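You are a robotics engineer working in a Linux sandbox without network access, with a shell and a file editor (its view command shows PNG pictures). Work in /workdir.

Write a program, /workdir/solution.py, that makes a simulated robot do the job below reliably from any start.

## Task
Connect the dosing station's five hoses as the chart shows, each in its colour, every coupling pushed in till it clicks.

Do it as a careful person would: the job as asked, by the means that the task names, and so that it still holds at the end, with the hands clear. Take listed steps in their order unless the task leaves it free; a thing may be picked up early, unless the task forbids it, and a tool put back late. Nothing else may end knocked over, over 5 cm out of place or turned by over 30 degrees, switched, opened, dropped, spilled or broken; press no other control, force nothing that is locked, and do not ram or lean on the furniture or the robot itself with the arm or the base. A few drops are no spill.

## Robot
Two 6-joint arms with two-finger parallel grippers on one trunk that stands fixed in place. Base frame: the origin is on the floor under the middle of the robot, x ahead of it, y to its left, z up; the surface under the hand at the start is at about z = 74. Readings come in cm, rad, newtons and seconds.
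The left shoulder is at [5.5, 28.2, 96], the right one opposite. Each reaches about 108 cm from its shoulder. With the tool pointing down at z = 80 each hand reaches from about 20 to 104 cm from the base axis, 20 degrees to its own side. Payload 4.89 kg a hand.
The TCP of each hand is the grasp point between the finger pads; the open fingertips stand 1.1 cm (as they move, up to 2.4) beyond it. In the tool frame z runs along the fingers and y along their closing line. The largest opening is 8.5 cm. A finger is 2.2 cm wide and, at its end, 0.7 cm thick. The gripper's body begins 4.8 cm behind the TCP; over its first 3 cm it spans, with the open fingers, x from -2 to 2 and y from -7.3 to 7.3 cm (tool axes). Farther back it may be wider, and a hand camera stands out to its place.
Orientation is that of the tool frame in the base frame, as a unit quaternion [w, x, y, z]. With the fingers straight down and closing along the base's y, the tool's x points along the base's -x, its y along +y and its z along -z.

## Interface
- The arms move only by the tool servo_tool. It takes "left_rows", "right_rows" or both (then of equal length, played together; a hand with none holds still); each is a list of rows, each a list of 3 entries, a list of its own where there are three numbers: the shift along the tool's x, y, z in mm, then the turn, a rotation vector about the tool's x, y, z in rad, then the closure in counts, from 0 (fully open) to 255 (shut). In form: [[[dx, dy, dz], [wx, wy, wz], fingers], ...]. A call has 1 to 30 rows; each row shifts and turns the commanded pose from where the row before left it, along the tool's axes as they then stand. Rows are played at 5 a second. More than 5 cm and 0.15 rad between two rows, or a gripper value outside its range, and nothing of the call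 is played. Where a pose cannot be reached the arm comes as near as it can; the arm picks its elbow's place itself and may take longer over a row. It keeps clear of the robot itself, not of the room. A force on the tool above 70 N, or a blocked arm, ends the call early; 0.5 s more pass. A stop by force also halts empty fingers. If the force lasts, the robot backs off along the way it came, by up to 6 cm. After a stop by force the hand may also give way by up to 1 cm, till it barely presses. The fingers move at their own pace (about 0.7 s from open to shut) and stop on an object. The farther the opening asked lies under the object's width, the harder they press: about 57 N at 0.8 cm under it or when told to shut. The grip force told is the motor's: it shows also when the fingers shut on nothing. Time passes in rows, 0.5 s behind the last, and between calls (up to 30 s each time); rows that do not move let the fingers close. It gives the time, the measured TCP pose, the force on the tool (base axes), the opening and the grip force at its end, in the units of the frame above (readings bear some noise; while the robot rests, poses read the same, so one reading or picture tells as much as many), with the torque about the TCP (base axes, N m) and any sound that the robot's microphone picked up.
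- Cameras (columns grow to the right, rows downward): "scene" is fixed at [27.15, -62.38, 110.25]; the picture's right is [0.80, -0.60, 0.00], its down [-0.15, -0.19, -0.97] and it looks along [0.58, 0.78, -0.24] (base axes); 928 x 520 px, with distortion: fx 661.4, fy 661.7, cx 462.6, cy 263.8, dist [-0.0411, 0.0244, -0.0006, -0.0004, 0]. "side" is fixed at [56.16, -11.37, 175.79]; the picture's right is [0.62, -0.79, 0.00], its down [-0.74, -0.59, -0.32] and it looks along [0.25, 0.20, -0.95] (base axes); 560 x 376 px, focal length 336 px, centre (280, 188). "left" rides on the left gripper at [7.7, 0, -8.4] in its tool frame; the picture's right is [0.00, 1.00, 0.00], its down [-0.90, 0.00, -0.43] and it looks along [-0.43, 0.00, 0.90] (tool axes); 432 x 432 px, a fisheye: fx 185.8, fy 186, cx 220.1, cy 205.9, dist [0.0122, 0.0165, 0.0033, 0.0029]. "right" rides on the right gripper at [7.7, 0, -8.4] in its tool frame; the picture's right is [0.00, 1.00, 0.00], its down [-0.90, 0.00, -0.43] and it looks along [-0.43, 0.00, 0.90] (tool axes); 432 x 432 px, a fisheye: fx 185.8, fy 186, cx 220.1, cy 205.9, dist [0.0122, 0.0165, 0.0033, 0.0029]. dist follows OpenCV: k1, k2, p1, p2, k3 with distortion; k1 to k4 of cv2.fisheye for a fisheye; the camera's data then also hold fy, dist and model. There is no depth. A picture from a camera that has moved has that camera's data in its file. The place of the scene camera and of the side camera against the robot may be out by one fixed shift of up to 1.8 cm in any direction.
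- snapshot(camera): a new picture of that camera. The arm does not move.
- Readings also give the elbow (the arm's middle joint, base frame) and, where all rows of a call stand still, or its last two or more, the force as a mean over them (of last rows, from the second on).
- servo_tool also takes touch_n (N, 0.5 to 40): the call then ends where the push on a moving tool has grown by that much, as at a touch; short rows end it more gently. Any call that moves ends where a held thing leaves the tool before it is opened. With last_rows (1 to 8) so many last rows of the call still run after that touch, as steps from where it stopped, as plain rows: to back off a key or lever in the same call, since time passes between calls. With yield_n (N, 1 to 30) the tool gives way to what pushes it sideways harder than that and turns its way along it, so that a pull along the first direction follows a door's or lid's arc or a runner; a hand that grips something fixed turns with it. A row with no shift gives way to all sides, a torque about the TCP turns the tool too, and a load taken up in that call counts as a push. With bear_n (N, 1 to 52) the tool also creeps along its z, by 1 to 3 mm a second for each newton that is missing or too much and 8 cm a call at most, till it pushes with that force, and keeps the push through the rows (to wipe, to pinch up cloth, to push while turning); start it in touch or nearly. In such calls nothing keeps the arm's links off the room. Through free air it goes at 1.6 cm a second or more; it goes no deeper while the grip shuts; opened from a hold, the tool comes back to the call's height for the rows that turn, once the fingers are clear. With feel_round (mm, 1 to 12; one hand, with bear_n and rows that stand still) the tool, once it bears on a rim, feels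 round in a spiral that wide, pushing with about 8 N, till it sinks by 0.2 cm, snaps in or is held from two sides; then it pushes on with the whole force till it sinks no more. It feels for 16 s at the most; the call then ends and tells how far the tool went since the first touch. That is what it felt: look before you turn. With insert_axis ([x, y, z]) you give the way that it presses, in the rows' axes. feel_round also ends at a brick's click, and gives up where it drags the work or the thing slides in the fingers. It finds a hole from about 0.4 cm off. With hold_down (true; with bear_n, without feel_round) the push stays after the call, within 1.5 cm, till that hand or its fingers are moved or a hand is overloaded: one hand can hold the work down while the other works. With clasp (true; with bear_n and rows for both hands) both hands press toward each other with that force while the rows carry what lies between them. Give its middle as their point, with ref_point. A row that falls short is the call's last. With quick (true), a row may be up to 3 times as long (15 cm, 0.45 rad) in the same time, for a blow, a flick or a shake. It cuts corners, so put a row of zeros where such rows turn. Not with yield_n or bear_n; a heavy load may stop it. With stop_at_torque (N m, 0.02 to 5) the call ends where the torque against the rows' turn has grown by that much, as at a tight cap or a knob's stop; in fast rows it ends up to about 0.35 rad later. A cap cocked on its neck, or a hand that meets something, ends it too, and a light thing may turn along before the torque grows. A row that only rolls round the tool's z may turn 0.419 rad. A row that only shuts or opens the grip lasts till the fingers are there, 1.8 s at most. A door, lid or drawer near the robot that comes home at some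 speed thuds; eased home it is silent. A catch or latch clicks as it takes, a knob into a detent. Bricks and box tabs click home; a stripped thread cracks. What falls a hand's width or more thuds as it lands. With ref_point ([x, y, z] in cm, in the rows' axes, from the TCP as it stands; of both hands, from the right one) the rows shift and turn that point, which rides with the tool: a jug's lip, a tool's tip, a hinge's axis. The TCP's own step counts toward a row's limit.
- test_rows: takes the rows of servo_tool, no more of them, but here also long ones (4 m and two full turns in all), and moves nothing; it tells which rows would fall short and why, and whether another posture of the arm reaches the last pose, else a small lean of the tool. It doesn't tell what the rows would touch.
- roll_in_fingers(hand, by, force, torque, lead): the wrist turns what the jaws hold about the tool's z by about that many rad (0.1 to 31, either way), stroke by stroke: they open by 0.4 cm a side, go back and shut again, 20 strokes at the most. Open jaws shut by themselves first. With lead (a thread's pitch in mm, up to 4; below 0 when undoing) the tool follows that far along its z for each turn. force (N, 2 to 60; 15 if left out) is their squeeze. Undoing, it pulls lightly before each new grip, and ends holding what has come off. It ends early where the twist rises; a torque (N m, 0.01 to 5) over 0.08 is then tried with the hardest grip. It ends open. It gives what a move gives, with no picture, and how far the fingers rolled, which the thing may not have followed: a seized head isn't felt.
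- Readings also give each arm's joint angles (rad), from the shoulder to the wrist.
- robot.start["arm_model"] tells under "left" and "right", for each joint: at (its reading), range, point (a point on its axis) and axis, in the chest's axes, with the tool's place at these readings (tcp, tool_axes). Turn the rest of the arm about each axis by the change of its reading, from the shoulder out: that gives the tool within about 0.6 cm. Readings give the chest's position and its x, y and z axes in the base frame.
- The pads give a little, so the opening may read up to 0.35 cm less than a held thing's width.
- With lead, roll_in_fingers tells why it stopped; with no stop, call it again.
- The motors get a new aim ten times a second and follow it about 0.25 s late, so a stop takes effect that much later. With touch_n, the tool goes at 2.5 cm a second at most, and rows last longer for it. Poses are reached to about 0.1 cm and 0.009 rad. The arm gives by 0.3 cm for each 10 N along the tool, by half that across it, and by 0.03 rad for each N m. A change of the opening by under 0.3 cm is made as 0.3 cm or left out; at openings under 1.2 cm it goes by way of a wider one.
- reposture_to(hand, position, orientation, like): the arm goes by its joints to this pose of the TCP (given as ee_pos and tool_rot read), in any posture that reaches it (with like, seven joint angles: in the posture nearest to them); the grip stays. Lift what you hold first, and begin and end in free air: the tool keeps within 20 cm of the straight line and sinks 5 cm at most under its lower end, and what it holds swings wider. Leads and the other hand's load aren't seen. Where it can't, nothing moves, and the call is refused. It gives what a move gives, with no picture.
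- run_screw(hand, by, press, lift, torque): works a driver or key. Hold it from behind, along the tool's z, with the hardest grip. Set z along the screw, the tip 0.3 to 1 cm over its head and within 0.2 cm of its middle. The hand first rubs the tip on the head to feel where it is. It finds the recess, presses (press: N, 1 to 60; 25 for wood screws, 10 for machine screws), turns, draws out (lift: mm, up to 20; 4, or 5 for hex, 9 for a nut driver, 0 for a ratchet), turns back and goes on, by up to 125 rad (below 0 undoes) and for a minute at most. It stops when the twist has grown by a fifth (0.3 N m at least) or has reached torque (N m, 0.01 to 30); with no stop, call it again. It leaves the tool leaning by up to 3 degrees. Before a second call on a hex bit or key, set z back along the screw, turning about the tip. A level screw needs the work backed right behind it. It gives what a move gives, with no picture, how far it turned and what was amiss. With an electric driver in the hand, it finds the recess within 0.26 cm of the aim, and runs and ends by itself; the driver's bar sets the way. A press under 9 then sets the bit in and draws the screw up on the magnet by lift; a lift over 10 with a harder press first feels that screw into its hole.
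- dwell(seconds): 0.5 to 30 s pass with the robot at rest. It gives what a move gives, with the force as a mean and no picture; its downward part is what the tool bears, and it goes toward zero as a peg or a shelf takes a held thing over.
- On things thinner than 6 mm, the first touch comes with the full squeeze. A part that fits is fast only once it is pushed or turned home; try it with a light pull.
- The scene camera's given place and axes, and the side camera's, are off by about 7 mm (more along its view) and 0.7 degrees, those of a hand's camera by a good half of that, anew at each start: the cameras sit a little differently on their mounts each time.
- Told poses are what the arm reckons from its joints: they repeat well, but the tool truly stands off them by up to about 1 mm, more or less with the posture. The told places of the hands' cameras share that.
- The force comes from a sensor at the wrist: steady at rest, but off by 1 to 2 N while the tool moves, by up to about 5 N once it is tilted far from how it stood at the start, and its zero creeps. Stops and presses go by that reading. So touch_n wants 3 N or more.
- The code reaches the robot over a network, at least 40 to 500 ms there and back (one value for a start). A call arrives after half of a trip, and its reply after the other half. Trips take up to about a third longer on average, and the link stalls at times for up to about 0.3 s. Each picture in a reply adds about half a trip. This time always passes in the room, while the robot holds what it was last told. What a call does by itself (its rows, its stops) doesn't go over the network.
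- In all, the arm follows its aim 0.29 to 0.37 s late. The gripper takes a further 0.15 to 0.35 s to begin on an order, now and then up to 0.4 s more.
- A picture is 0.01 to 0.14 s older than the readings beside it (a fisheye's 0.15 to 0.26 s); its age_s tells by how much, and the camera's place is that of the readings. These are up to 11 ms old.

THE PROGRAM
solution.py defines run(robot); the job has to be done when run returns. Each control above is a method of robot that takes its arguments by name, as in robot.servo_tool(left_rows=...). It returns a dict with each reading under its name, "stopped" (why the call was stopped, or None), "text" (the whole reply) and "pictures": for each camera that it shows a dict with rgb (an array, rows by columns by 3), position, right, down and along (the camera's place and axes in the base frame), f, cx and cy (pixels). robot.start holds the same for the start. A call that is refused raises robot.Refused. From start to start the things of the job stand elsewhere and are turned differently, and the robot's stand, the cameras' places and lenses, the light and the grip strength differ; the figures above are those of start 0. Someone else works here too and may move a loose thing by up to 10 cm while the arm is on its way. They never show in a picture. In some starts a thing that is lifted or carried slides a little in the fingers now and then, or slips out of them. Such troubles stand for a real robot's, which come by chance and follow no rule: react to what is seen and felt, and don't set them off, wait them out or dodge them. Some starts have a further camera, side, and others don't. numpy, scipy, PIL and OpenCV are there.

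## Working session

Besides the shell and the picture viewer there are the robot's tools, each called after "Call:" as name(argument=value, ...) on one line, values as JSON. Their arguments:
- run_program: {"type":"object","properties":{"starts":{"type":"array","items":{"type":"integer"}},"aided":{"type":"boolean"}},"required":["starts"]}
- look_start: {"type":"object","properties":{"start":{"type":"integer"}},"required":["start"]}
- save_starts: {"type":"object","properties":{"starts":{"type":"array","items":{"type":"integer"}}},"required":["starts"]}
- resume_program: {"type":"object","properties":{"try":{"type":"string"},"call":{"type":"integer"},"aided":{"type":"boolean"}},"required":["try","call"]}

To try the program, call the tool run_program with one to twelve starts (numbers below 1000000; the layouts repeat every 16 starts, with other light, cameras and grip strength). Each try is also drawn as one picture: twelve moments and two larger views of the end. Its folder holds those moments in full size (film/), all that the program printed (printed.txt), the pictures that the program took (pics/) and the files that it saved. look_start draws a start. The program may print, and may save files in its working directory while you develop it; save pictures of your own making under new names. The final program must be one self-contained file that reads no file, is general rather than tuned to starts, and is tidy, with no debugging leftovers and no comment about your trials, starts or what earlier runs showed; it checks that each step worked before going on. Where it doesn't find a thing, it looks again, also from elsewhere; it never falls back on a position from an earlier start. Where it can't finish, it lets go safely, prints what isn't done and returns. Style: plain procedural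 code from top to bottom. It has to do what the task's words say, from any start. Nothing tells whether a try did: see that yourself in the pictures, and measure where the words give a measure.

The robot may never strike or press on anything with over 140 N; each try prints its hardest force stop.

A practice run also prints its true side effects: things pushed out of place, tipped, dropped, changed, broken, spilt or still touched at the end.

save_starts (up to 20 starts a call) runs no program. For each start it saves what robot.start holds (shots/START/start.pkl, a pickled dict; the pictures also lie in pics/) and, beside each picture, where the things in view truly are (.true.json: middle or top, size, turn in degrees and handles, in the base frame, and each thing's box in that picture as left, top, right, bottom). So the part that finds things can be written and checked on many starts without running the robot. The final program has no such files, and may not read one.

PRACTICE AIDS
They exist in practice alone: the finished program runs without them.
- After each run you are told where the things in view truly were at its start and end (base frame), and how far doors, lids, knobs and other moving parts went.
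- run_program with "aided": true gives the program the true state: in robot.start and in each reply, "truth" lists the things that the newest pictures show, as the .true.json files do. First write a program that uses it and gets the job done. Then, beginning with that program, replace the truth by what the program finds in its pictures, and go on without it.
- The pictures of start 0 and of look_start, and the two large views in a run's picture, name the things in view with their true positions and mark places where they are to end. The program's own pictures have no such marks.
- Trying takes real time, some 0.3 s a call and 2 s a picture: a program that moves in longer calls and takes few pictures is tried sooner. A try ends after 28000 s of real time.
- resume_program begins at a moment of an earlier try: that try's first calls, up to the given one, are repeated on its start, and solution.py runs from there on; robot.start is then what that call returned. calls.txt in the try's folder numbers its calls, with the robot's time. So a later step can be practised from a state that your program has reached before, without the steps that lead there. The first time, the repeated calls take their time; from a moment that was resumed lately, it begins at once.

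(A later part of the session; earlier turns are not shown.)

```bash
cd /workdir && cat src/10_head.py src/20_motion.py src/80_act.py
```

```text
"""Connect the dosing station's five hoses as its chart shows.

Lengths are in cm. Once the station is found, all work is done in its frame: the origin is
on the table under the row of ports, x points into the station, y to the left, z up.
"""
import itertools

import cv2
import numpy as np
from scipy import ndimage
from scipy.optimize import least_squares
from scipy.spatial.transform import Rotation

HANDS = ('left', 'right')
SIDE = {'left': 1, 'right': -1}
COLOURS = ('blue', 'pink', 'green')
AHEAD, LEFT, UP = np.eye(3)

# The station: its ports from left to right, and its bulk as (front x, right y, left y, top z).
PORT_NAMES = ('DETERGENT OUT', 'SOFTENER OUT', 'A IN', 'A OUT', 'B IN', 'B OUT',
              'MANIFOLD 1', 'MANIFOLD 2', 'MANIFOLD 3', 'WATER')
PORTS = np.array([[0, y, 4] for y in (34, 24, 13.5, 8, 1.5, -4, -12.5, -18, -23.5, -32.5)], float)
BULK = ((0, 20, 38, 15), (1.5, 20, 38, 17.5), (0, -7, 17, 13.5), (-1.1, 7.9, 13.6, 13),
        (-1.1, -4.1, 1.6, 13), (0, -36, -7, 8.8), (2.5, -36, -7, 14))
TABLE_HEIGHT = 74

# A coupling, from its tip backward: white stem, coloured sleeve, black nut, then the hose.
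STEM, SLEEVE, NUT = 1.6, 2.6, 0.8
STEM_RADIUS, SLEEVE_RADIUS, NUT_RADIUS, HOSE_RADIUS = 0.4, 0.9, 0.48, 0.3
HOSE_LENGTH = 40

# The grasp: the tool leans back so that its body clears the station while the stem goes in.
LEAN = np.radians(25)
TIP_AHEAD, TCP_ABOVE = 4.0, 1.85
HELD_AXIS = np.array([-np.cos(LEAN), 0, np.sin(LEAN)])
HELD_TIP = TIP_AHEAD * HELD_AXIS + TCP_ABOVE * np.array([np.sin(LEAN), 0, np.cos(LEAN)])
FINGER_REACH = 2.4
WIDE, NARROW, PINCH = 3.2, 2.6, 2.2
TRAVEL_HEIGHT, CARRY_HEIGHT = 21, 8.5

# Hoses wait side by side at the back of the table, each laid out as a U with its couplings ahead.
BAYS = (27, 9, -9, -27, -45)
BAY_BACK, BAY_LENGTH, BEND_RADIUS = -45, 24, 4.7
ROUNDS = 48


# ---------------------------------------------------------------- moving

def turn_about_z(angle):
    return Rotation.from_rotvec(angle * UP).as_matrix()


def heading(yaw, pitch=0.0):
    return np.array([np.cos(yaw) * np.cos(pitch), np.sin(yaw) * np.cos(pitch), np.sin(pitch)])


def wrap(angle):
    return (angle + np.pi) % (2 * np.pi) - np.pi


def tool_axes(yaw, lean):
    """The fingers point down and by `lean` ahead; the camera is behind them."""
    return turn_about_z(yaw) @ Rotation.from_rotvec(-lean * LEFT).as_matrix() @ np.diag([-1.0, 1.0, -1.0])


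def counts(opening):
    return int(np.clip(round(np.interp(opening, (0, 5.24, 8.5), (254, 100, 0))), 0, 255))


def told_pose(job, hand):
    w, x, y, z = job['reading'][hand + '_tool_rot']
    return np.array(job['reading'][hand + '_ee_pos'], float), Rotation.from_quat([x, y, z, w]).as_matrix()


def to_station(job, hand, place, axes):
    origin, turn = job['frame'][hand]
    return turn.T @ (place - origin), turn.T @ axes


def to_base(job, hand, place, axes):
    origin, turn = job['frame'][hand]
    return origin + turn @ place, turn @ axes


def pose(job, hand):
    return to_station(job, hand, *told_pose(job, hand))


def aim(job, hand):
    return to_station(job, hand, *job['aim'][hand])


def force(job, hand):
    return job['frame'][hand][1].T @ np.array(job['reading'][hand + '_ft_force'], float)


def rows_between(start, end, closure, step, turn=0.13):
    (p0, r0), (p1, r1) = start, end
    twist = Rotation.from_matrix(r0.T @ r1).as_rotvec()
    n = int(max(1, np.ceil(np.linalg.norm(p1 - p0) / step), np.ceil(np.linalg.norm(twist) / turn)))
    return [[((r0 @ Rotation.from_rotvec(twist * i / n).as_matrix()).T @ (p1 - p0) * 10 / n).tolist(),
             (twist / n).tolist(), closure] for i in range(n)]


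def move(job, hand, *poses, opening=None, step=4.0, rest=0, touch=None):
    """Lead the TCP in straight lines through the poses; tells whether it arrived unstopped."""
    if opening is not None:
        job['closure'][hand] = counts(opening)
    closure = job['closure'][hand]
    way = [job['aim'][hand]] + [to_base(job, hand, np.array(p, float), r) for p, r in poses]
    rows = [row for a, b in zip(way, way[1:]) for row in rows_between(a, b, closure, step)]
    rows += [[[0, 0, 0], [0, 0, 0], closure]] * rest
    options = {'touch_n': touch} if touch else {}
    job['heard'] = ''
    for first in range(0, len(rows), 30):
        reply = job['robot'].servo_tool(**{hand + '_rows': rows[first:first + 30]}, **options)
        job['reading'] = reply
        job['heard'] += ' '.join(line for line in reply['text'].splitlines() if line.startswith('heard'))
        if reply['stopped']:
            break
    place, axes = told_pose(job, hand)
    arrived = not reply['stopped'] and np.linalg.norm(place - way[-1][0]) < 3
    if arrived:
        job['aim'][hand] = way[-1]
    elif len(way) == 2 and "on the row's line" in (reply['stopped'] or ''):
        line = way[1][0] - way[0][0]
        job['aim'][hand] = way[0][0] + line * ((place - way[0][0]) @ line) / (line @ line), way[1][1]
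    else:
        job['aim'][hand] = place, axes
    return arrived


def shift(job, hand, by, **options):
    place, axes = aim(job, hand)
    return move(job, hand, (place + by, axes), **options)


def set_opening(job, hand, opening):
    move(job, hand, opening=opening, rest=2)
    return job['reading'][hand + '_width']


def settle(job, hand):
    """Take out what lies between the pose asked for and the pose reached."""
    wanted = aim(job, hand)
    place, axes = pose(job, hand)
    if np.linalg.norm(place - wanted[0]) > 0.09 or Rotation.from_matrix(axes.T @ wanted[1]).magnitude() > 0.014:
        job['aim'][hand] = told_pose(job, hand)
        move(job, hand, wanted, rest=1)


# ---------------------------------------------------------------- looking the table over

def port_is_empty(views, port):
    view = min(views, key=lambda view: abs(view['place'][1] - PORTS[port, 1]))
    return sample(view['dark'], project(view, PORTS[port])) > 0.6


def survey(job, links, back):
    """Picture the table from four places and find all couplings and hoses."""
    views = []
    for hand in sorted(HANDS, key=lambda hand: hand in job['parked']):
        make_way(job, hand)
        stands = [(np.array([x - back, SIDE[hand] * y, z]), tool_axes(0, np.radians(lean)))
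                  for x, y, z, lean in ((-11.2, 10, 25.8, -6), (-17, 31, 27, 2))]
        for stand in stands[::-1] if views else stands:
            move(job, hand, stand, opening=8.5, rest=2)
            views.append(add_colours(look(job, hand)))
    print('ports', [round(float(sample(v['dark'], project(v, PORTS[p]))), 1) for p in range(10) for v in [min(views, key=lambda view: abs(view['place'][1] - PORTS[p, 1]))]], sorted(job['plugged']))  # DBG
    job['plugged'] -= {port for port in job['plugged'] if port_is_empty(views, port)}
    return find_hoses(map_table(views), links, job['plugged'])


# ---------------------------------------------------------------- taking a coupling

def raised(stand, height):
    return np.r_[stand[0][:2], height], stand[1]


def let_go(job, hand, opening):
    """Open the fingers and take the hand up."""
    set_opening(job, hand, opening)
    move(job, hand, raised(aim(job, hand), TRAVEL_HEIGHT), step=2.0)


def lower(job, hand, stand):
    """Come down the last stretch gently, and back off whatever is touched; tells how far short the hand stays."""
    move(job, hand, raised(stand, stand[0][2] + 3.5), rest=1)
    settle(job, hand)
    if not move(job, hand, stand, touch=6, step=0.5, rest=1):
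        move(job, hand, raised(stand, max(pose(job, hand)[0][2], stand[0][2]) + 0.1), rest=1)
    return pose(job, hand)[0][2] - stand[0][2]


def holds_sleeve(job, hand):
    return abs(job['reading'][hand + '_width'] - 2 * SLEEVE_RADIUS) < 0.25


def pick(job, hand, couplings, coupling):
    """Look at a coupling from close by and take it by the sleeve; tells where its tip is in the hand."""
    grasp = sleeve_grasp(coupling)
    views = []
    for way in ([raised(grasp, TRAVEL_HEIGHT), raised(grasp, 15.5)], [raised(grasp, 8)]):
        move(job, hand, *way, opening=WIDE, rest=2)
        views.append(add_colours(look(job, hand)))
        if not still_there(views[-1], coupling['colour'], coupling['way'][:40]):
            print('moved')  # DBG
            return None
    seen, misfit = fit_coupling(views, coupling)
    print('fit', (seen['tip'] - coupling['tip']).round(2), seen['tip'].round(2), np.degrees([seen['yaw'], seen['yaw'] - coupling['yaw']]).round(1), round(misfit, 2))  # DBG
    if misfit > 0.3 or np.linalg.norm(seen['tip'] - coupling['tip']) > 1.6:
        return None
    grasp = sleeve_grasp(seen)
    if clearance(*grasp, gripper_points(WIDE), job['plugged']) < 0.1:
        return None
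    tight = finger_room(clutter(couplings, coupling, np.s_[:16]), seen['tip'], seen['yaw']) < 0.4
    job['closure'][hand] = counts(NARROW if tight else WIDE)
    short = lower(job, hand, grasp)
    print('short', round(short, 2), tight)  # DBG
    if short > 0.4:
        return None
    set_opening(job, hand, 0)
    print('width', job['reading'][hand + '_width'])  # DBG
    if not holds_sleeve(job, hand):
        return None
    place, axes = pose(job, hand)
    return axes.T @ (seen['tip'] - place) * [1, 0, 1]


def carry(job, hand, goal):
    """Lift the held coupling and take it to a pose, well clear of the station."""
    start = aim(job, hand)
    points = np.vstack([gripper_points(2 * SLEEVE_RADIUS), HELD_TIP + 0.4 * HELD_AXIS])
    lifted = np.r_[start[0][0] - 1.0, start[0][1], CARRY_HEIGHT], start[1]
    twist = Rotation.from_matrix(goal[1] @ start[1].T).as_rotvec()
    for back in (0, 3, 6, 9):
        ends = [(place - back * AHEAD, axes) for place, axes in (lifted, goal)]
        if all(clearance(ends[0][0] + part * (ends[1][0] - ends[0][0]), Rotation.from_rotvec(part * twist).as_matrix() @ start[1],
                         points, job['plugged']) > 0.8 for part in np.linspace(0, 1, 12)):
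            break
    return move(job, hand, *([lifted] + ends + [goal] if back else [lifted, goal]), step=2.0, rest=2)


def put_down(job, hand):
    """Lay the coupling, if it is still held, on the table well before the station."""
    place, axes = aim(job, hand)
    if holds_sleeve(job, hand):
        back = np.r_[min(place[0], -13), place[1:]], axes
        move(job, hand, back, step=2.0)
        lower(job, hand, raised(back, TCP_ABOVE + SLEEVE_RADIUS + 0.5))
    let_go(job, hand, WIDE)


# ---------------------------------------------------------------- plugging it in

def port_pose(port, tip_in_hand, depth, lean=LEAN):
    axes = tool_axes(0, lean)
    return PORTS[port] + depth * AHEAD - axes @ tip_in_hand, axes


def held_tip(job, hand, tip_in_hand):
    place, axes = pose(job, hand)
    return place + axes @ tip_in_hand


def press(job, hand, tip_in_hand, zero, limit):
    """Push a coupling on a little at a time, giving way to the sides, then ease off; tells whether it clicked."""
    for _ in range(36):
        felt, depth = force(job, hand) - zero, held_tip(job, hand, tip_in_hand)[0]
        print('push', round(depth, 2), felt.round(1), job['heard'])  # DBG
        if 'snap' in job['heard'] or depth > STEM + 0.3 or -felt[0] > (limit if depth > 0.6 else 19):
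            break
        shift(job, hand, np.array([np.interp(-felt[0], (8, 16, 55), (0.3, 0.2, 0.1)), 0.012 * felt[1], 0.015 * felt[2]]), rest=1)
    clicked = 'snap' in job['heard']
    shift(job, hand, felt[0] * np.array([0.035, 0, 0.003]), rest=1)
    print('eased' if clicked else 'stuck', (force(job, hand) - zero).round(1))  # DBG
    return clicked


def press_from_behind(job, hand, port):
    """Push a tight coupling home by the back of its sleeve; if it won't click, take it by the sleeve again."""
    finger_edge = np.array([-1.1, 0, FINGER_REACH]) - 0.3 * np.array([np.sin(LEAN), 0, np.cos(LEAN)])
    tip_in_hand = finger_edge + (STEM + SLEEVE) * HELD_AXIS
    set_opening(job, hand, NARROW)
    move(job, hand, port_pose(port, tip_in_hand, 0.2), step=1.0, rest=1)
    settle(job, hand)
    set_opening(job, hand, 0.5)
    if press(job, hand, tip_in_hand, force(job, hand), 62):
        return True
    set_opening(job, hand, NARROW)
    move(job, hand, port_pose(port, HELD_TIP, 1.0), step=1.0, rest=1)
    set_opening(job, hand, 0)
    return False


def insert(job, hand, port, tip_in_hand):
    """Line the held coupling up with a port by sight and push it in; tells whether it clicked home."""
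    lean, zero = LEAN, force(job, hand)
    for aside, above in ((0, 0), (0, 0), (0.2, 0), (-0.2, 0), (0, 0.2), (0, -0.2)):
        move(job, hand, port_pose(port, tip_in_hand, -0.8, lean), step=1.0, touch=12)
        move(job, hand, rest=1)
        tip = held_tip(job, hand, tip_in_hand)
        seen = sight_stem(look(job, hand), port, -tip[0])
        print('stem', seen and (round(seen[0], 2), np.degrees(seen[1]).round(1)), (tip - PORTS[port]).round(2))  # DBG
        if seen is None or not LEAN - 0.12 < lean - seen[1] < LEAN + 0.27:
            return False
        tip_in_hand = tip_in_hand + pose(job, hand)[1].T @ UP * (PORTS[port, 2] + seen[0] - tip[2])
        if abs(seen[1]) > 0.04:
            lean = max(lean - seen[1], LEAN - 0.06)
        place, axes = port_pose(port, tip_in_hand, -0.35, lean)
        move(job, hand, (place + [0, aside, above], axes), rest=1)
        settle(job, hand)
        if press(job, hand, tip_in_hand, zero, 27):
            return True
        depth = held_tip(job, hand, tip_in_hand)[0]
        if depth > 0.6:
            return holds_sleeve(job, hand) and press_from_behind(job, hand, port)
        print('miss', round(depth, 2))  # DBG
        tip_in_hand = tip_in_hand - 0.6 * depth * axes.T @ AHEAD
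    return False


def plug(job, hand, port, tip_in_hand):
    """Take the held coupling to a port and push it in; tells whether it clicked home."""
    carry(job, hand, raised(port_pose(port, tip_in_hand, -3.5), CARRY_HEIGHT))
    print('carried', job['reading'][hand + '_width'], force(job, hand).round(1))  # DBG
    if not holds_sleeve(job, hand):
        return False
    move(job, hand, port_pose(port, tip_in_hand, -2.2), step=2.0, rest=2)
    if insert(job, hand, port, tip_in_hand):
        return True
    place, axes = aim(job, hand)
    move(job, hand, (np.r_[-7.5, place[1:]], axes), step=0.8)
    return False


def connect(job, couplings, coupling, port):
    """One try at taking a coupling to its port; tells whether it clicked home."""
    grasp = sleeve_grasp(coupling)
    hand = choose_hand(job, [raised(grasp, TRAVEL_HEIGHT), grasp, port_pose(port, HELD_TIP, STEM + 1)])
    if hand is None:
        job['failed'].append(coupling['tip'])
        return False
    tip_in_hand = pick(job, hand, couplings, coupling)
    if tip_in_hand is None:
        job['failed'].append(coupling['tip'])
        let_go(job, hand, WIDE)
        return False
    if not plug(job, hand, port, tip_in_hand):
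        put_down(job, hand)
        return False
    set_opening(job, hand, WIDE)
    place, axes = aim(job, hand)
    away = place - 5 * axes[:, 2], axes
    move(job, hand, away, raised(away, TRAVEL_HEIGHT))
    return True


# ---------------------------------------------------------------- moving a hose

def pinch(job, coupling, grasp, onward):
    """Take a hose between the fingers of a hand that also reaches the poses `onward`; gives that hand."""
    job['failed'].append(grasp[0])
    hand = choose_hand(job, [raised(grasp, TRAVEL_HEIGHT), grasp] + onward)
    if hand is None:
        return None
    move(job, hand, raised(grasp, TRAVEL_HEIGHT), raised(grasp, 12), opening=PINCH, rest=2)
    near = coupling['way'][np.linalg.norm(coupling['way'] - grasp[0][:2], axis=1) < 10]
    if still_there(add_colours(look(job, hand)), coupling['colour'], near) and lower(job, hand, grasp) < 0.9:
        width = set_opening(job, hand, 0.2)
        print('pinched', width)  # DBG
        if 0.25 < width < 0.9:
            return hand
    print('nopinch')  # DBG
    let_go(job, hand, PINCH)
    return None


def lay_in_bay(job, couplings, coupling, grasp, goal):
    """Lift a hose till it hangs free, and lay it down backward so that its couplings trail ahead."""
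    towards = (nut_end(coupling) + nut_end(coupling['mate'])) / 2 - grasp[0]
    top = grasp[0] + (0.6 if burial(couplings, coupling) < 1 else 0) * towards
    way = [(np.array([min(top[0], -9), top[1], 28.5]), grasp[1])]
    way += [(goal[0] + [ahead, 0, up], goal[1]) for ahead, up in ((22, 26), (13, 20), (4, 11), (0, 0))]
    hand = pinch(job, coupling, grasp, way)
    if hand:
        if not move(job, hand, *way, step=1.5, rest=1):
            print('lost', job['reading']['stopped'], job['reading'][hand + '_width'])  # DBG
            lower(job, hand, raised(aim(job, hand), 6))
        let_go(job, hand, WIDE)


def open_spots(couplings, coupling, port):
    """Places in the open for a coupling, as rows (x, y, yaw, cost)."""
    obstacles = clutter(couplings, coupling, np.s_[:])
    spots = []
    for x, y, yaw in itertools.product(np.arange(-28, -4, 1.5), coupling['tip'][1] + np.arange(-18, 18.1, 1.5), np.arange(-1.2, 1.3, 0.3)):
        distance = np.hypot(x - coupling['tip'][0], y - coupling['tip'][1])
        if x < -4.5 - 4 * abs(yaw) and distance > 2.5 and abs(y) < 42:
            gap = finger_room(obstacles, np.array([x, y, 0]), yaw)
            spots.append((x, y, yaw, 0.7 * distance + 0.3 * abs(y - PORTS[port, 1]) + 3 * abs(yaw) - 9 * min(gap, 2.2) - 3 * min(gap, 4)))
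    return np.array(sorted(spots, key=lambda spot: spot[3])[:500])


def plan_drag(job, couplings, coupling, port):
    """Where to pinch a hose, where to take it, and whether the way there crosses a connected hose."""
    fixed = [c for c in couplings if c['port'] is not None or c['mate']['port'] is not None]
    fences = np.vstack([discs(c)[:, :2] for c in fixed if c is not coupling and c is not coupling['mate']] + [[99, 0]])
    tether = nut_end(coupling['mate'])[:2] if any(c is coupling for c in fixed) else None
    spots = open_spots(couplings, coupling, port)
    options = []
    for pinch_cost, index, onward, (place, axes) in pinches(job, couplings, coupling, range(5, len(coupling['way']) // 2, 2)):
        beyond = HOSE_LENGTH - 0.5 * index
        for x, y, yaw, cost in spots:
            twist = np.clip(wrap(yaw - coupling['yaw']), -1.7, 1.7)
            turn = turn_about_z(twist)
            goal = np.array([x, y, SLEEVE_RADIUS]) + turn @ (place - coupling['tip'])
            line = (goal - place)[:2]
            part = np.clip((fences - place[:2]) @ line / (line @ line + 1e-6), 0, 1)
            crossing = np.linalg.norm(place[:2] + part[:, None] * line - fences, axis=1).min() < 1.3
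            if tether is not None:
                home = tether - goal[:2]
                cost += 6 * max(0, np.linalg.norm(home) + 2.5 * abs(wrap(np.arctan2(home[1], home[0]) - onward - twist)) - beyond)
            if (turn @ axes)[1, 1] > -0.5:
                options.append((pinch_cost + 0.4 * index + cost + 2 * abs(twist) + 22 * crossing,
                                (place, axes), (goal, turn @ axes), crossing))
    for _, *plan in sorted(options, key=lambda option: option[0]):
        if clearance(*plan[1], gripper_points(PINCH), job['plugged']) > 1:
            return plan
    return None


def withdraw(job, hand):
    """Take the open hand up from among connected hoses; if one catches on it, shake that off first."""
    start = aim(job, hand)
    for opening in (6, 1.5, 8.5):
        if move(job, hand, raised(start, TRAVEL_HEIGHT), step=0.5, touch=12):
            return
        print('caught')  # DBG
        place, axes = aim(job, hand)
        move(job, hand, (place + [2, 0, -3], axes), opening=opening, step=0.5, touch=12, rest=2)


def free_coupling(job, couplings, coupling, port):
    """Draw a coupling that the fingers can't get at into the open by its hose; tells whether that was tried."""
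    plan = plan_drag(job, couplings, coupling, port)
    if plan is None:
        return False
    grasp, goal, crossing = plan
    print('free', COLOURS[coupling['colour']], coupling['tip'].round(1), np.degrees(coupling['yaw']).round(), port, grasp[0].round(1), goal[0].round(1), np.degrees(Rotation.from_matrix(goal[1] @ grasp[1].T).as_rotvec()[2]).round(), crossing)  # DBG
    hand = pinch(job, coupling, grasp, [goal])
    if hand:
        height = grasp[0][2] + (5 if crossing else 2)
        if move(job, hand, raised(grasp, height), step=0.5, touch=9):
            move(job, hand, raised(goal, height), step=0.5, touch=9)
        move(job, hand, raised(aim(job, hand), grasp[0][2] + 1), step=0.5, touch=9)
        set_opening(job, hand, PINCH)
        withdraw(job, hand)
    return True


# ---------------------------------------------------------------- the job

def advance(job, couplings, coupling, port):
    """Plug a coupling in, or first free it; tells whether either could be tried."""
    job['tries'][port] += 1
    if not can_grasp(job, couplings, coupling):
        return free_coupling(job, couplings, coupling, port)
    print('next', COLOURS[coupling['colour']], coupling['tip'].round(1), np.degrees(coupling['yaw']).round(), port)  # DBG
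    if connect(job, couplings, coupling, port):
        job['plugged'].add(port)
    return True


def tidy_up(job, couplings, waiting):
    """Lay out the easiest of the waiting hoses that don't lie ready; tells whether there was one."""
    options = []
    for coupling, port, bay in waiting:
        if job['lifts'][port] < 4 + job['tries'][port] and not lies_ready(job, couplings, coupling, bay, port == waiting[0][1]):
            plan = plan_lay(job, couplings, coupling, bay)
            if plan:
                options.append((plan[0] + 2 * job['lifts'][port], port, coupling, plan[1], plan[2]))
    if not options:
        return False
    _, port, coupling, grasp, goal = min(options, key=lambda option: option[0])
    print('lay', COLOURS[coupling['colour']], port, grasp[0].round(1), goal[0].round(1), [(o[1], round(o[0])) for o in options])  # DBG
    job['lifts'][port] += 1
    lay_in_bay(job, couplings, coupling, grasp, goal)
    return True


def take_a_step(job, couplings, links):
    """Finish a begun hose, or tidy up, or begin the next hose from the left; tells whether there was anything to do."""
    begun, waiting = begun_hoses(couplings, links), waiting_hoses(couplings, links)
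    for coupling, port, sure in begun:
        if sure and job['tries'][port] < 5 and advance(job, couplings, coupling, port):
            return True
    if tidy_up(job, couplings, waiting):
        return True
    for coupling, port, sure in sorted(begun + [(c, port, True) for c, port, _ in waiting], key=lambda end: job['tries'][end[1]] // 5):
        if (advance if sure else free_coupling)(job, couplings, coupling, port):
            return True
    return False


def connect_all(job, links):
    idle = 0
    for _ in range(ROUNDS):
        couplings = survey(job, links, back=(0, 3, -3, 6, 0)[idle])
        print('seen', ' '.join('%s%s(%.0f,%.0f,%.0f d%.0f s%.0f%s)' % (COLOURS[c['colour']][0], '' if c['port'] is None else c['port'], *c['tip'][:2], np.degrees(c['yaw']), c['doubt'], c['sureness'], '' if c['seen'] else ' ghost') for c in couplings))  # DBG
        if len(job['plugged']) == len(PORTS) or idle > 3:
            return
        idle = 0 if take_a_step(job, couplings, links) else idle + 1


def run(robot):
    job = new_job(robot)
    links = find_station(job) and all(calibrate(job, hand) for hand in HANDS) and read_chart(job)
    if links:
        connect_all(job, links)
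    else:
        print('The station or its chart could not be made out.')
    for hand in HANDS:
        if hand not in job['parked']:
            park(job, hand)
    left = [name for port, name in enumerate(PORT_NAMES) if port not in job['plugged']]
    print('Not connected: ' + ', '.join(left) if left else 'All five hoses are connected.')
```

```bash
cd /workdir && sed -n '/plugging it in/,/^def plug/p' src_v1/80_act.py; cat b1.py mkres.py tr.sh; cat src/60_close.py
```

```text
# ---------------------------------------------------------------- plugging it in

def port_pose(port, tip_in_hand, depth, lean=LEAN):
    axes = tool_axes(0, lean)
    return PORTS[port] + depth * AHEAD - axes @ tip_in_hand, axes


def held_tip(job, hand, tip_in_hand):
    place, axes = pose(job, hand)
    return place + axes @ tip_in_hand


def enter(job, hand, port, tip_in_hand):
    """Line the stem up with a port by sight and feel it in; gives the tip's place in the hand once it is in."""
    lean = LEAN
    for aside, above in ((0, 0), (0, 0), (0.22, 0), (-0.22, 0), (0, 0.2), (0, -0.2)):
        move(job, hand, port_pose(port, tip_in_hand, -0.8, lean), step=1.0, touch=12)
        move(job, hand, rest=1)
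        tip = held_tip(job, hand, tip_in_hand)
        seen = sight_stem(look(job, hand), port, -tip[0])
        print('stem', seen and (round(seen[0], 2), np.degrees(seen[1]).round(1)), (tip - PORTS[port]).round(2))  # DBG
        if seen is None or not LEAN - 0.12 < lean - seen[1] < LEAN + 0.27:
            return None
        tip_in_hand = tip_in_hand + pose(job, hand)[1].T @ UP * (PORTS[port, 2] + seen[0] - tip[2])
        if abs(seen[1]) > 0.04:
            lean = max(lean - seen[1], LEAN - 0.06)
        place, axes = port_pose(port, tip_in_hand, -0.5, lean)
        move(job, hand, (place + [0, aside, above], axes), rest=1)
        settle(job, hand)
        shift(job, hand, 1.75 * AHEAD, touch=16, step=0.13, rest=1)
        depth = held_tip(job, hand, tip_in_hand)[0]
        print('probe', aside, above, round(depth, 2), force(job, hand).round(1), bool(job['reading']['stopped']))  # DBG
        if depth > 0.45:
            return tip_in_hand
        tip_in_hand = tip_in_hand - depth * axes.T @ AHEAD
    return None


def press(job, hand, zero, limit, farthest):
    """Push on a little harder at a time, giving way to the sides and rocking at the limit; tells whether it clicked."""
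    rocks = [(0, 0.12), (0, 0.12), (0, -0.2), (0, -0.16), (0.12, 0.16), (-0.24, 0), (0.12, 0.12)]
    for _ in range(40):
        felt = force(job, hand) - zero
        print('push', round(pose(job, hand)[0][0] - farthest, 2), felt.round(1), job['heard'])  # DBG
        if 'snap' in job['heard'] or pose(job, hand)[0][0] > farthest or not rocks:
            break
        if -felt[0] < limit:
            shift(job, hand, np.array([0.2, 0.012 * felt[1], 0.02 * felt[2] + 0.02]), rest=1)
        else:
            shift(job, hand, np.r_[0, rocks.pop(0)], rest=1)
    clicked = 'snap' in job['heard']
    shift(job, hand, felt[0] * np.array([0.035, 0, 0.003]), rest=1)
    print('eased' if clicked else 'stuck', (force(job, hand) - zero).round(1))  # DBG
    return clicked


def push_home(job, hand, port, tip_in_hand, zero):
    """Push a coupling whose stem is in its port till it clicks: in the grip, or else from behind its sleeve."""
    play = STEM + 0.3 - held_tip(job, hand, tip_in_hand)[0]
    if press(job, hand, zero, 26, pose(job, hand)[0][0] + play):
        return True
    if held_tip(job, hand, tip_in_hand)[0] < 0.7:
        return False
    finger_edge = np.array([-1.1, 0, FINGER_REACH])
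    move(job, hand, opening=NARROW, rest=2)
    move(job, hand, port_pose(port, finger_edge, -SLEEVE - 1.3), step=1.0, rest=1)
    settle(job, hand)
    set_opening(job, hand, 1.25)
    if press(job, hand, force(job, hand), 52, port_pose(port, finger_edge, 0.6 - SLEEVE)[0][0]):
        return True
    set_opening(job, hand, NARROW)
    move(job, hand, port_pose(port, HELD_TIP, 1.0), step=1.0, rest=1)
    set_opening(job, hand, 0)
    return False


def plug(job, hand, port, tip_in_hand):
def state(job, hand):
    r = job['robot'].snapshot(camera=hand); t = r.get('truth', []); t = t['things'] if isinstance(t, dict) else t
    o, R = job['frame'][hand]; p = pose(job, hand)[0]
    c = min((c for c in t if 'coupling' in c['name']), key=lambda c: np.linalg.norm(np.array(c['centre']) - o - p))
    return (np.array(c['centre']) - o).round(1), c['yaw'], c['tilt']
def ramp(job, hand, zero, t, label):
    out = []
    for _ in range(32):
        f = force(job, hand) - zero
        out.append('%.2f:%.0f,%.0f,%.0f' % (held_tip(job, hand, t)[0], *f))
        if 'snap' in job['heard'] or f[0] < -60 or held_tip(job, hand, t)[0] > 1.9: break
        shift(job, hand, np.array([0.16, 0.012 * f[1], 0.015 * f[2]]), rest=1)
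    print(label, job['heard'], ' '.join(out), state(job, hand), job['reading'][hand + '_width'], job['reading'][hand + '_moment'])
    shift(job, hand, f[0] * np.array([0.035, 0, 0.003]), rest=1)
def pull(job, hand, zero, t):
    out = []
    for _ in range(14):
        shift(job, hand, -0.25 * AHEAD, rest=1); f = force(job, hand) - zero
        out.append('%.2f:%.0f' % (held_tip(job, hand, t)[0], f[0]))
        if held_tip(job, hand, t)[0] < 1.0: break
    print('PULL', ' '.join(out), state(job, hand))
def run(robot):
    job = restore(robot); hand = 'left'; port = 1; tih = HELD_TIP.copy()
    move(job, hand, port_pose(port, tih, -2.2), step=1.0, rest=3)
    zero = force(job, hand)
    t = enter(job, hand, port, tih)
    ramp(job, hand, zero, t, 'GRIP')
    edge = np.array([-1.1, 0, FINGER_REACH])
    for low in (0.3, 0.0, 0.6):
        set_opening(job, hand, NARROW)
        move(job, hand, port_pose(port, HELD_TIP, state(job, hand)[0][0] + 2.1), step=1.0, rest=1); settle(job, hand)
        set_opening(job, hand, 0)
        pull(job, hand, zero, HELD_TIP)
        d = state(job, hand)[0][0] + 2.1
        if d < 0.5: break
        set_opening(job, hand, NARROW)
        p, R = port_pose(port, edge, d - 4.2 - 0.15)
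        move(job, hand, (p - low * UP, R), step=1.0, rest=1); settle(job, hand)
        print('w', set_opening(job, hand, 0), state(job, hand), force(job, hand) - zero)
        ramp(job, hand, zero, edge + 4.2 * HELD_AXIS, 'NUT %.1f' % low)
# mkres.py run call body.py -> exp.py with job state restored
import sys;from dv import *
d,c,body=sys.argv[1],int(sys.argv[2]),sys.argv[3]
L=log('runs/'+d);e=L[c-1];cl={'left':0,'right':0}
for q in L[:c]:
    if q['name']=='servo_tool':
        for h in cl:
            if h+'_rows' in q['kw']: cl[h]=q['kw'][h+'_rows'][-1][2];last=h
s='''
def restore(robot):
    job = new_job(robot)
    job['frame'] = {h: (np.array(a), np.array(b)) for h, (a, b) in %r.items()}
    job['mount'] = {h: np.array(a) for h, a in %r.items()}
    job['closure'] = %r; job['plugged'] = %r; job['parked'] = {%r}
    return job
LINKS = %r
'''%({h:(a.tolist(),b.tolist()) for h,(a,b) in e['frame'].items()},{h:a.tolist() for h,a in e['mount'].items()},cl,set(e['plugged']),'left' if last=='right' else 'right',LINKS)
open('exp.py','w').write(s+open(body).read())
#!/bin/bash
# tr.sh run from to
awk -v a=$2 -v b=$3 '$1>=a && $1<=b' runs/$1/trace.txt | sed 's/np.float64//g; s/  */ /g' | grep -v -E "${4:-^[0-9]+ (edges|ports)}" | cut -c1-230


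# ---------------------------------------------------------------- a coupling seen from close by

def outline_distance(view, pixels, tip, axis, front, back, radius):
    """How far pixels lie outside the outline of a round part that spans front to back behind the tip."""
    side = np.cross(UP, axis) / np.linalg.norm(np.cross(UP, axis))
    angles = np.arange(24)[:, None] * np.pi / 12
    rim = radius * (np.cos(angles) * side + np.sin(angles) * np.cross(axis, side))
    corners = project(view, np.vstack([tip - front * axis + rim, tip - back * axis + rim]))
    corners = corners[cv2.convexHull(corners.astype(np.float32), returnPoints=False)[:, 0]]
    edges = np.roll(corners, -1, 0) - corners
    normals = edges[:, ::-1] * [1, -1] / np.linalg.norm(edges, axis=1, keepdims=True)
    return (pixels @ normals.T - (corners * normals).sum(1)).max(1)


def part_distances(view, pixels, tip, axis):
    """The outline distances of a coupling's stem, sleeve and nut."""
    return [outline_distance(view, pixels, tip, axis, front, front + length, radius) for front, length, radius in
            ((0, STEM, STEM_RADIUS), (STEM, SLEEVE, SLEEVE_RADIUS), (STEM + SLEEVE, NUT, NUT_RADIUS))]


def coupling_patch(view, colour, tip, axis, margin):
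    """The pixels round a coupling, how much each looks like sleeve or stem, and how much it counts."""
    around = np.round(project(view, tip - 2.5 * axis)) + np.stack(np.mgrid[-45:46, -45:46], -1).reshape(-1, 2)
    stem, sleeve, _ = part_distances(view, around, tip, axis)
    hose = outline_distance(view, around, tip, axis, STEM + SLEEVE + NUT, STEM + SLEEVE + 4, HOSE_RADIUS)
    pixels = around[(np.minimum(stem, sleeve) < margin) & (hose > 0.5 * margin)]
    shares = sample(view['colours'], pixels)
    seen = np.maximum(shares[:, colour] / max(0.8 * np.percentile(shares[:, colour], 85), 0.3), sample(view['bright'], pixels))
    weight = (np.delete(shares, colour, 1).max(1) < 0.3) * sample(view['table'].astype(np.float32), pixels)
    return view, pixels, np.clip(seen, 0, 1), weight


def patch_misses(patch, tip, axis, swell, blur):
    view, pixels, seen, weight = patch
    stem, sleeve, nut = part_distances(view, pixels, tip, axis)
    body, nut = (0.5 - 0.5 * np.tanh(distance / blur) for distance in (np.minimum(stem, sleeve) - swell, nut))
    miss = body * (1 - nut) - seen
    return np.maximum(miss, -0.45 - 0.55 * body) * weight


def fit_coupling(views, coupling):
    """Fit a coupling that lies flat on the table to the pictures; returns the coupling and its misfit."""
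    def unpack(values):
        return np.r_[values[:2], SLEEVE_RADIUS] + (STEM + SLEEVE / 2) * heading(values[2]), heading(values[2])

    def misses(values):
        return np.concatenate([patch_misses(patch, *unpack(values), values[3], blur) for patch in patches] + [values[3:] * 1.5])

    values = np.r_[(coupling['tip'] - (STEM + SLEEVE / 2) * heading(coupling['yaw']))[:2], coupling['yaw'], 0]
    for blur, margin in ((2.0, 11), (1.5, 6), (1.2, 4)):
        patches = [coupling_patch(view, coupling['colour'], *unpack(values), margin) for view in views]
        if margin > 10:
            values = min((values + [x, y, turn, 0] for x, y, turn in itertools.product((-0.4, 0, 0.4), (-0.4, 0, 0.4), (-0.15, 0, 0.15))),
                         key=lambda values: np.abs(misses(values)).sum())
        fit = least_squares(misses, values, loss='soft_l1', f_scale=0.3, x_scale=[1, 1, 0.3, 3], max_nfev=25)
        values = fit.x
    return dict(coupling, tip=unpack(values)[0], yaw=values[2]), np.sqrt(np.mean(fit.fun ** 2))


def still_there(view, colour, way):
    """Whether a stretch of hose lies in a view about as it was traced."""
    around = list(itertools.product((-0.5, 0, 0.5), (-0.5, 0, 0.5), LEVELS))
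    points = np.c_[way, np.zeros(len(way))][:, None] + around
    found = sample(view['colours'], project(view, points))[..., colour].max(1) > 0.3
    shown = in_sight(view, points).all(1)
    return shown.sum() < 8 or found[shown].mean() > 0.5


def sight_stem(view, port, gap):
    """How far a held coupling's tip, `gap` before a port, is above its middle, and how it is pitched.

    From the port's black disc downward the picture shows the stem and sleeve, the black nut and the hose.
    """
    middle = sight_port(view, port, 0.6, np.radians(np.arange(35, 146, 5)))
    if middle is None:
        return None
    step, top = 0.03, 1.2
    strip = sample(view['rgb'].max(-1).astype(np.float32),
                   project(view, grid(middle + top * UP + 0.18 * LEFT, -step * UP, 220, -step * LEFT, 13)))
    rise = ndimage.gaussian_filter1d(np.sqrt(strip.mean(1) + 10), 4, order=1)
    height, pitch = np.meshgrid(np.arange(-0.75, 0.76, step), np.radians(np.arange(-18, 14.1, 0.5)))
    camera = view['place'] - middle

    def row_of(behind, radius):
        x = -gap - behind * np.cos(pitch) - radius * np.sin(pitch)
        z = height - behind * np.sin(pitch) + radius * np.cos(pitch)
        return (top - camera[2] - (z - camera[2]) * camera[0] / (camera[0] - x)) / step

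    front = np.minimum(row_of(0, STEM_RADIUS), row_of(STEM, SLEEVE_RADIUS))
    edges = np.array([sign * np.interp(rows, np.arange(len(rise)), rise) for sign, rows in
                      ((1, front), (-1, row_of(STEM + SLEEVE, NUT_RADIUS)), (1, row_of(STEM + SLEEVE + NUT, HOSE_RADIUS)))])
    best = np.unravel_index(edges.sum(0).argmax(), height.shape)
    print('edges', edges.min(0)[best].round(2), (middle - PORTS[port]).round(2))  # DBG
    return (height[best] - 0.05, pitch[best]) if edges.min(0)[best] > 0.1 else None
```

```bash
cd /workdir && python3 summ.py 'runs/013*'; python3 summ.py 'runs/009*'; ls runs
```

```text
013_32 35:L5|56:L6|78:L3|97:L1|117:b0+27|155:b2 ~65|222:b2+35|276:p1+40|329:p4 ~65|398:p4 ~65|465:p4 ~64|533:p4 ~65|601:p4 ~62|667:b3+57|728:b7+39|780:p5+23|817:p8+60|876:g6+18|914:g9+53|972:FREE-p|994:p4 ~65|1061:FREE-p|1083:p4 ~65|1151:FREE-p|1174:p4+53
013_36 35:L0|54:L1|75:L5|94:L3|114:L6|134:b0+53|191:b2 ~63|258:b2+35|311:p1 ~63|377:L1|398:p1 ~62|465:L1|486:p1 ~64|555:L1|576:L3|596:p1 ~62|662:L1|683:p1+48|740:p4 s(-0.23,-0.5)+50|798:b3+22|835:b7+47|889:p5+27|927:p8+18|963:g6 ~63|1030:L6|1052:g6+26|1090:g9+19
013_39 35:L6|56:L5|78:L3|98:L1|119:b0+27|156:b2+18|193:p1+25|230:p4+26|267:b3 ~62|332:L3|353:b3 ~66|421:L3|442:b3 ~62|509:L3|530:b3+58|588:b7+26|625:p5+40|678:p8+26|717:g6+62|779:g9+23
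013_40 35:L6|55:L5|77:L1|97:L3|118:b0+57|178:b2 ~64|244:b2+62|305:p1+47|362:p4+17|399:b3+40|454:b7+25|492:p5+22|529:p8+27|569:g6+59|629:g9+19
013_41 35:L6|55:L5|76:L3|96:L1|116:L0|137:b0+21|175:b2 ~64|243:b2 ~65|311:b2 ~63|379:b2 ~34 ~64|448:b2+58|507:p1|560:L1|581:p1 ~64|649:L1|670:p1+59|730:p4+27|768:b3 ~66|837:L3|858:b3 ~66|926:L3|947:b3+43|1000:b7+22|1037:p5+38|1090:p8 ~63|1159:p8 ~63|1226:p8 ~62|1292:p8 ~62|1358:p8 ~63|1427:g6+44|1483:g9+58|1543:p8 ~64|1610:p8 ~63|1678:p8 ~62|1744:p8 ~64|1813:p8 ~62|1881:p8|1933:p8 ~62|2001:p8 ~66|2070:p8 ~63|2139:p8 ~66|2207:p8 ~64|2275:p8 ~63|2341:p8 ~66|2411:p8+62
013_42 35:L6|55:L5|76:L1|96:L3|117:b0+34|170:b2+22|207:p1+58|267:p4+53|327:b3 ~65|395:L3|415:b3|467:L3|487:b3|541:L3|562:b3 ~64|631:L3|652:b3 ~64|722:L3|743:p5+24|781:p8+23|818:g6+17|854:g9+19|891:b3+62|952:FREE-b|975:FREE-b|997:b7+24
013_44 39:L6|ghost|60:L5|ghost|81:L1|101:L3|ghost|120:L1|140:b0+26|178:b2 ~62|244:b2 ~64|309:b2 ~62|375:b2 ~64|440:b2 s(0.22,1.5) ~63|507:p1+58|566:p4 s(0.25,2.0)+22|604:b3+22|640:b7 s(0.22,-0.5) ~64|706:b7 ~64|771:b7 ~63|837:b7 ~64|905:b7 ~64|970:p5|1023:L5|1044:p5 ~66|1111:L5|1131:p5 ~64|1198:L5|1218:p5 s(0.22,0.0) ~64|1286:L5|1306:L6|1327:p5+57|1384:p8 ~66|1452:p8+54|1510:g6+48|1566:g9+26|1605:b2 ~64|1671:b2 ~64|1739:b2 ~65|1807:b2 ~64|1875:b2 ~63|1941:b7 ~64|2006:FREE-b|2028:b7+55|2085:b2 ~63|2151:b2 ~62|2219:b2 ~62|2284:b2 ~64|2350:b2 ~64|2417:b2 ~62|2483:b2+62
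013_46 38:L6|58:L5|79:L3|100:L1|121:L1|141:L3|161:L5|182:b0+32|233:FREE-b|256:b2+23|293:p1 ~62|360:L1|381:p1+53|438:p4 ~63|505:p4 ~63|570:p4|623:p4 s(0.25,3.5) ~65|692:p4 ~63|759:b3 s(0.37,3.5)+48|817:b7 miss-0.09+23|865:p5 ~65|933:L5|953:p5 miss-0.11 ~62|1029:L5|1049:p5|1103:L5|1123:p5 ~63|1190:L5|1211:p5 miss-0.16 miss-0.06 miss0.02|1289:L5|1310:L6|1331:g6+18|ghost|1369:g9 s(-0.2,-6.5)+23|1407:FREE-p|ghost|1430:FREE-p|1452:FREE-p|1475:p4+50|1531:p5 ~64|1599:L5|1619:p5|1673:L5|1693:L5|1713:p5 ~66|1782:L5|1803:p5 miss-0.16 miss-0.04 miss0.09 ~62|1896:L5|1917:p5 ~64|1984:L5
009_24 35:b7+41|93:b3+24|127:b0+16|160:b2+23|194:g9|257:g9+24|292:g6+18|326:FREE-l|346:p1 fit0.36|363:p1 fit0.35|382:FREE-l|403:FREE-l|423:p4 s(0.21,-0.5)+21|458:FREE-l|478:p5+50|543:FREE-r
009_25 35:b3+23|67:b7+25|99:p1+28|155:p4+16|188:b0+57|254:FREE-l|273:b2+23|307:g9+26|340:g6+36|404:FREE-r|423:p5+31|481:FREE-r|501:p8+21
009_26 35:b0+35|90:b2+17|123:p4+22|159:FREE-l|178:g9+39|237:g6+31|277:p8+20|310:b3+20|342:b7+22|385:p1 fit0.29 None|415:FREE-r|435:p5 fit0.3 s(-0.51,-12.5)+19|469:p1 fit0.28 s(-0.33,-10.5)+26
009_27 35:p1+59|93:p4+17|126:p5+22|158:p8+31|215:b2+27|250:b0+38|307:FREE-r|326:g6+30|364:g9+21|409:FREE-l|429:b7+23|463:b3 s(0.33,-3.0) s(0.27,10.5)|499:b3+17
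009_28 35:g9|106:b0 s(0.3,2.0) s(-0.06,6.5) s(0.15,5.5)|163:g9+27|199:g6+20|232:p8+22|264:p5+25|321:p1+37|387:FREE-l|407:p4+22|441:b7+17|475:FREE-r|522:FREE-r|544:FREE-r
009_29 35:g9+28|70:g6+22|104:p8+20|136:p5+22|170:p1+30|206:p4+25|240:b2+28|296:b0+24|333:FREE-l|353:b3+24|418:FREE-r|438:b7+26
009_30 35:p4+32|71:p1+22|105:p5+21|139:FREE-r|158:p8 s(0.0,-4.0)+24|192:g9+20|226:FREE-r|245:g6 s(-0.09,-5.5)+31|302:b2+26|339:FREE-l|358:b0+23|403:FREE-r|423:b3 ~58|500:b3 s(-0.27,-6.0)+38|563:FREE-r|585:FREE-r|607:FREE-r|628:FREE-r|649:FREE-r|670:FREE-r|690:b7+21
009_31 35:b3+29|76:b7+21|108:p1+17|140:p4+35|200:b0+19|233:b2+24|268:g6+31|306:g9 ~58|379:g9+32|436:FREE-r|455:p8+15|489:FREE-r|509:p5+25
002_start0
003_start0
004_start0
005_start0
006_start1
006_start10
006_start14
006_start6
006_start7
006_start8
007_start1
007_start14
007_start7
007_start8
008_start0
008_start1
008_start2
008_start3
008_start4
008_start5
008_start6
008_start7
009_start24
009_start25
009_start26
009_start27
009_start28
009_start29
009_start30
009_start31
010_start27
011_start27
012_start0
012_start10
012_start12
012_start14
012_start8
012_start9
013_start32
013_start36
013_start39
013_start40
013_start41
013_start42
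013_start44
013_start46
```

```bash
cd /workdir && ./tr.sh 013_start41 175 243 | cut -c1-120; echo; ./tr.sh 009_start29 35 70 | cut -c1-120;  ./tr.sh 009_start25 188 254 | cut -c1-120
```

```text
175 seen b0(2,34,0 d21 s28) b(-23,-12,7 d13 s27) b(-25,14,-90 d22 s28) b(-23,-4,0 d12 s27) p(-23,-25,-7 d5 s27) p(-23,-3
175 next blue [-24.7 14.5 0.9] -90.0 2
181 fit [-0.05 0.15 0. ] [-24.75 14.65 0.9 ] [-90. 0.] 0.19
183 short -0.03 False
184 width 1.81
185 carried 1.78 [ 0.3 0.8 -0.9]
189 stem ((-0.02), (0.0)) [-0.91 -0.03 0.03]
191 push -0.36 [ 0.5 -0.1 -0.8] 
192 push -0.05 [ 0.6 -0. -0.8] 
193 push 0.18 [-2. 0.2 0.8] 
194 push 0.36 [-6.4 -0.2 1.5] 
195 push 0.51 [-11.1 -0.3 1.5] 
196 push 0.9 [-9.7 0. 2.2] 
197 push 0.96 [-13.2 0.6 1.9] 
198 push 0.97 [-20.1 0.3 1.6] 
199 push 1.05 [-22.5 0.5 0.8] 
200 push 1.05 [-27.7 2.3 1.6] 
201 stuck [-0.9 0.3 -2.1]
204 push 0.22 [0. 0. 0.] 
205 push 0.33 [-5.3 0.2 0.5] 
206 push 0.44 [-11.5 0.5 0.6] 
207 push 0.59 [-15.5 -0.1 0.2] 
208 push 0.78 [-15.9 -0.5 -1.2] 
209 push 0.95 [-17.7 -0.3 -0.7] 
210 push 1.17 [-16.3 -0.4 0.2] 
211 push 1.19 [-20.4 -0.6 0.3] 
212 push 1.17 [-26.9 1.1 1.5] 
213 push 1.19 [-31.2 1. 0.5] 
214 push 1.2 [-33.5 -0.4 0.7] 
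215 push 1.25 [-40.6 1.6 1.9] 
216 push 1.25 [-42.6 -0.3 2.3] 
217 push 1.25 [-46. -0.6 1.3] 
218 push 1.26 [-48.3 1.4 1.4] 
219 push 1.28 [-52.4 1.1 2.4] 
220 push 1.27 [-56.6 1.4 2.9] 
221 push 1.27 [-57.5 -0.7 1.5] 
222 push 1.28 [-59.9 1. 1.8] 
223 push 1.29 [-63.7 1.2 2.7] 
224 stuck [-3.5 -1.6 -1.2]
243 seen b0(2,34,0 d22 s28) b(-23,-12,7 d13 s27) b(-23,-4,0 d12 s27) b(-10,11,-53 d22 s28) p(-23,-33,0 d5 s27) p(-23,-25
243 next blue [-9.9 10.7 0.9] -53.0 2

35 seen b(-9,30,-30 d7 s27) b(-4,38,-30 d7 s27) b(-6,-2,15 d12 s28) b(-7,7,15 d12 s28) p(-16,-9,0 d7 s28) p(-9,13,-7 d9 
35 next green [ -2.4 -30. 0.9] 30.0 9
41 fit [-0.07 0.03 0. ] [ -2.46 -29.92 0.9 ] [27.5 -2.5] 0.16
43 short 0.03 False
44 width 1.8
45 carried 1.8 [-0.1 -0.1 -0.2]
49 stem ((0.09), (0.0)) [-0.8 -0.1 0.03]
52 probe 0 0 0.97 [-8.5 -2.1 1.5] False
52 push -0.93 [-8. -1.8 1.2] 
53 push -0.91 [-11.1 -1.8 0.4] 
54 push -0.81 [-15.8 -2.2 0.7] 
55 push -0.74 [-21.5 -1.2 0.9] 
56 push -0.62 [-24.6 -1. 0.8] 
57 push -0.61 [-28.2 -1.9 0.4] 
58 push -0.33 [-18.3 -1.6 -3.3] heard: snap
59 eased [-2.2 -0.1 -7.7]
70 seen b(-9,30,-30 d7 s27) b(-4,38,-30 d7 s27) b(-6,-2,15 d12 s28) b(-7,6,7 d12 s28) p(-16,-9,0 d7 s28) p(-16,0,0 d6 s2
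70 next green [ -3.8 -19.5 0.9] 22.0 6
188 seen b3(2,8,0 d11 s27) b7(2,-18,0 d12 s27) b(-7,27,22 d9 s28) b(-11,36,22 d9 s28) p1(2,24,0 d13 s27) p4(2,2,0 d13 s2
188 next blue [-11. 36.1 0.9] 22.0 0
194 fit [-0.07 0.12 0. ] [-11.09 36.23 0.9 ] [22.3 -0.2] 0.14
197 short -0.03 False
198 width 1.8
199 carried 1.8 [-0.8 -0.3 -0.7]
203 stem ((0.03), (-1.0)) [-0.8 0.06 0.02]
205 probe 0 0 0.94 [-8. -2.4 -1.5] False
205 push -0.96 [-7.2 -2. -1.4] 
206 push -0.89 [-12.1 -1.9 -0.5] 
207 push -0.83 [-16.6 -1.7 -0.1] 
208 push -0.78 [-21.1 -1.3 0.9] 
209 push -0.7 [-24.3 -0.8 0.9] 
210 push -0.67 [-30.4 -0.4 1.9] 
211 push -0.59 [-29.2 -0.4 -1.5] 
212 push -0.57 [-27.7 1.1 -2.2] 
213 push -0.56 [-27.1 -0.4 0.9] 
214 push -0.56 [-27.4 -0.4 2.9] 
215 push -0.55 [-29.3 -1.8 1.4] 
216 push -0.55 [-27. 2.6 0.9] 
217 push -0.54 [-26.5 -0.2 -3.1] 
218 stuck [ 0.4 -2.4 -5.2]
221 push -1.88 [0. 0. 0.] 
222 push -1.73 [-0.3 0. -0.1] 
223 push -1.53 [-0.4 -0.1 -0.1] 
224 push -1.38 [-0.6 -0.3 0. ] 
225 push -1.16 [-1. -0.2 -0.1] 
226 push -0.98 [-2.7 -0.2 -0.5] 
227 push -0.93 [-8.9 -1.6 -0.2] 
228 push -0.93 [-14.1 -0.6 1.4] 
229 push -0.91 [-19.4 -2.3 2.1] 
230 push -0.84 [-24.3 -1. 1.7] 
231 push -0.82 [-30.9 -0.5 2.9] 
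232 push -0.81 [-35.4 0.1 1.3] 
233 push -0.79 [-39.2 0.3 0.4] 
234 push -0.76 [-45.9 -0.2 1.2] 
235 push -0.74 [-50.2 0. 1.9] 
236 push -0.72 [-56.8 -0.5 2.9] 
237 push -0.72 [-56.2 -0.7 1. ] 
238 push -0.71 [-53.5 0.7 -1. ] 
239 push -0.69 [-54.8 1.1 2.6] 
240 push 0.92 [-9.1 -0.8 9.2] heard: snap
241 eased [-1. 0. 0.1]
252 seen b0(2,34,0 d11 s28) b3(2,8,0 d11 s27) b7(2,-18,0 d12 s27) b(-3,21,-22 d11 s28) p1(2,24,0 d13 s27) p4(2,2,0 d13 s
254 free left blue [-2.8 21.3 0.9] -22.0 2 [-14.5 25.7 2.5] [-18. 16.4 2.5] 23.0 False
```

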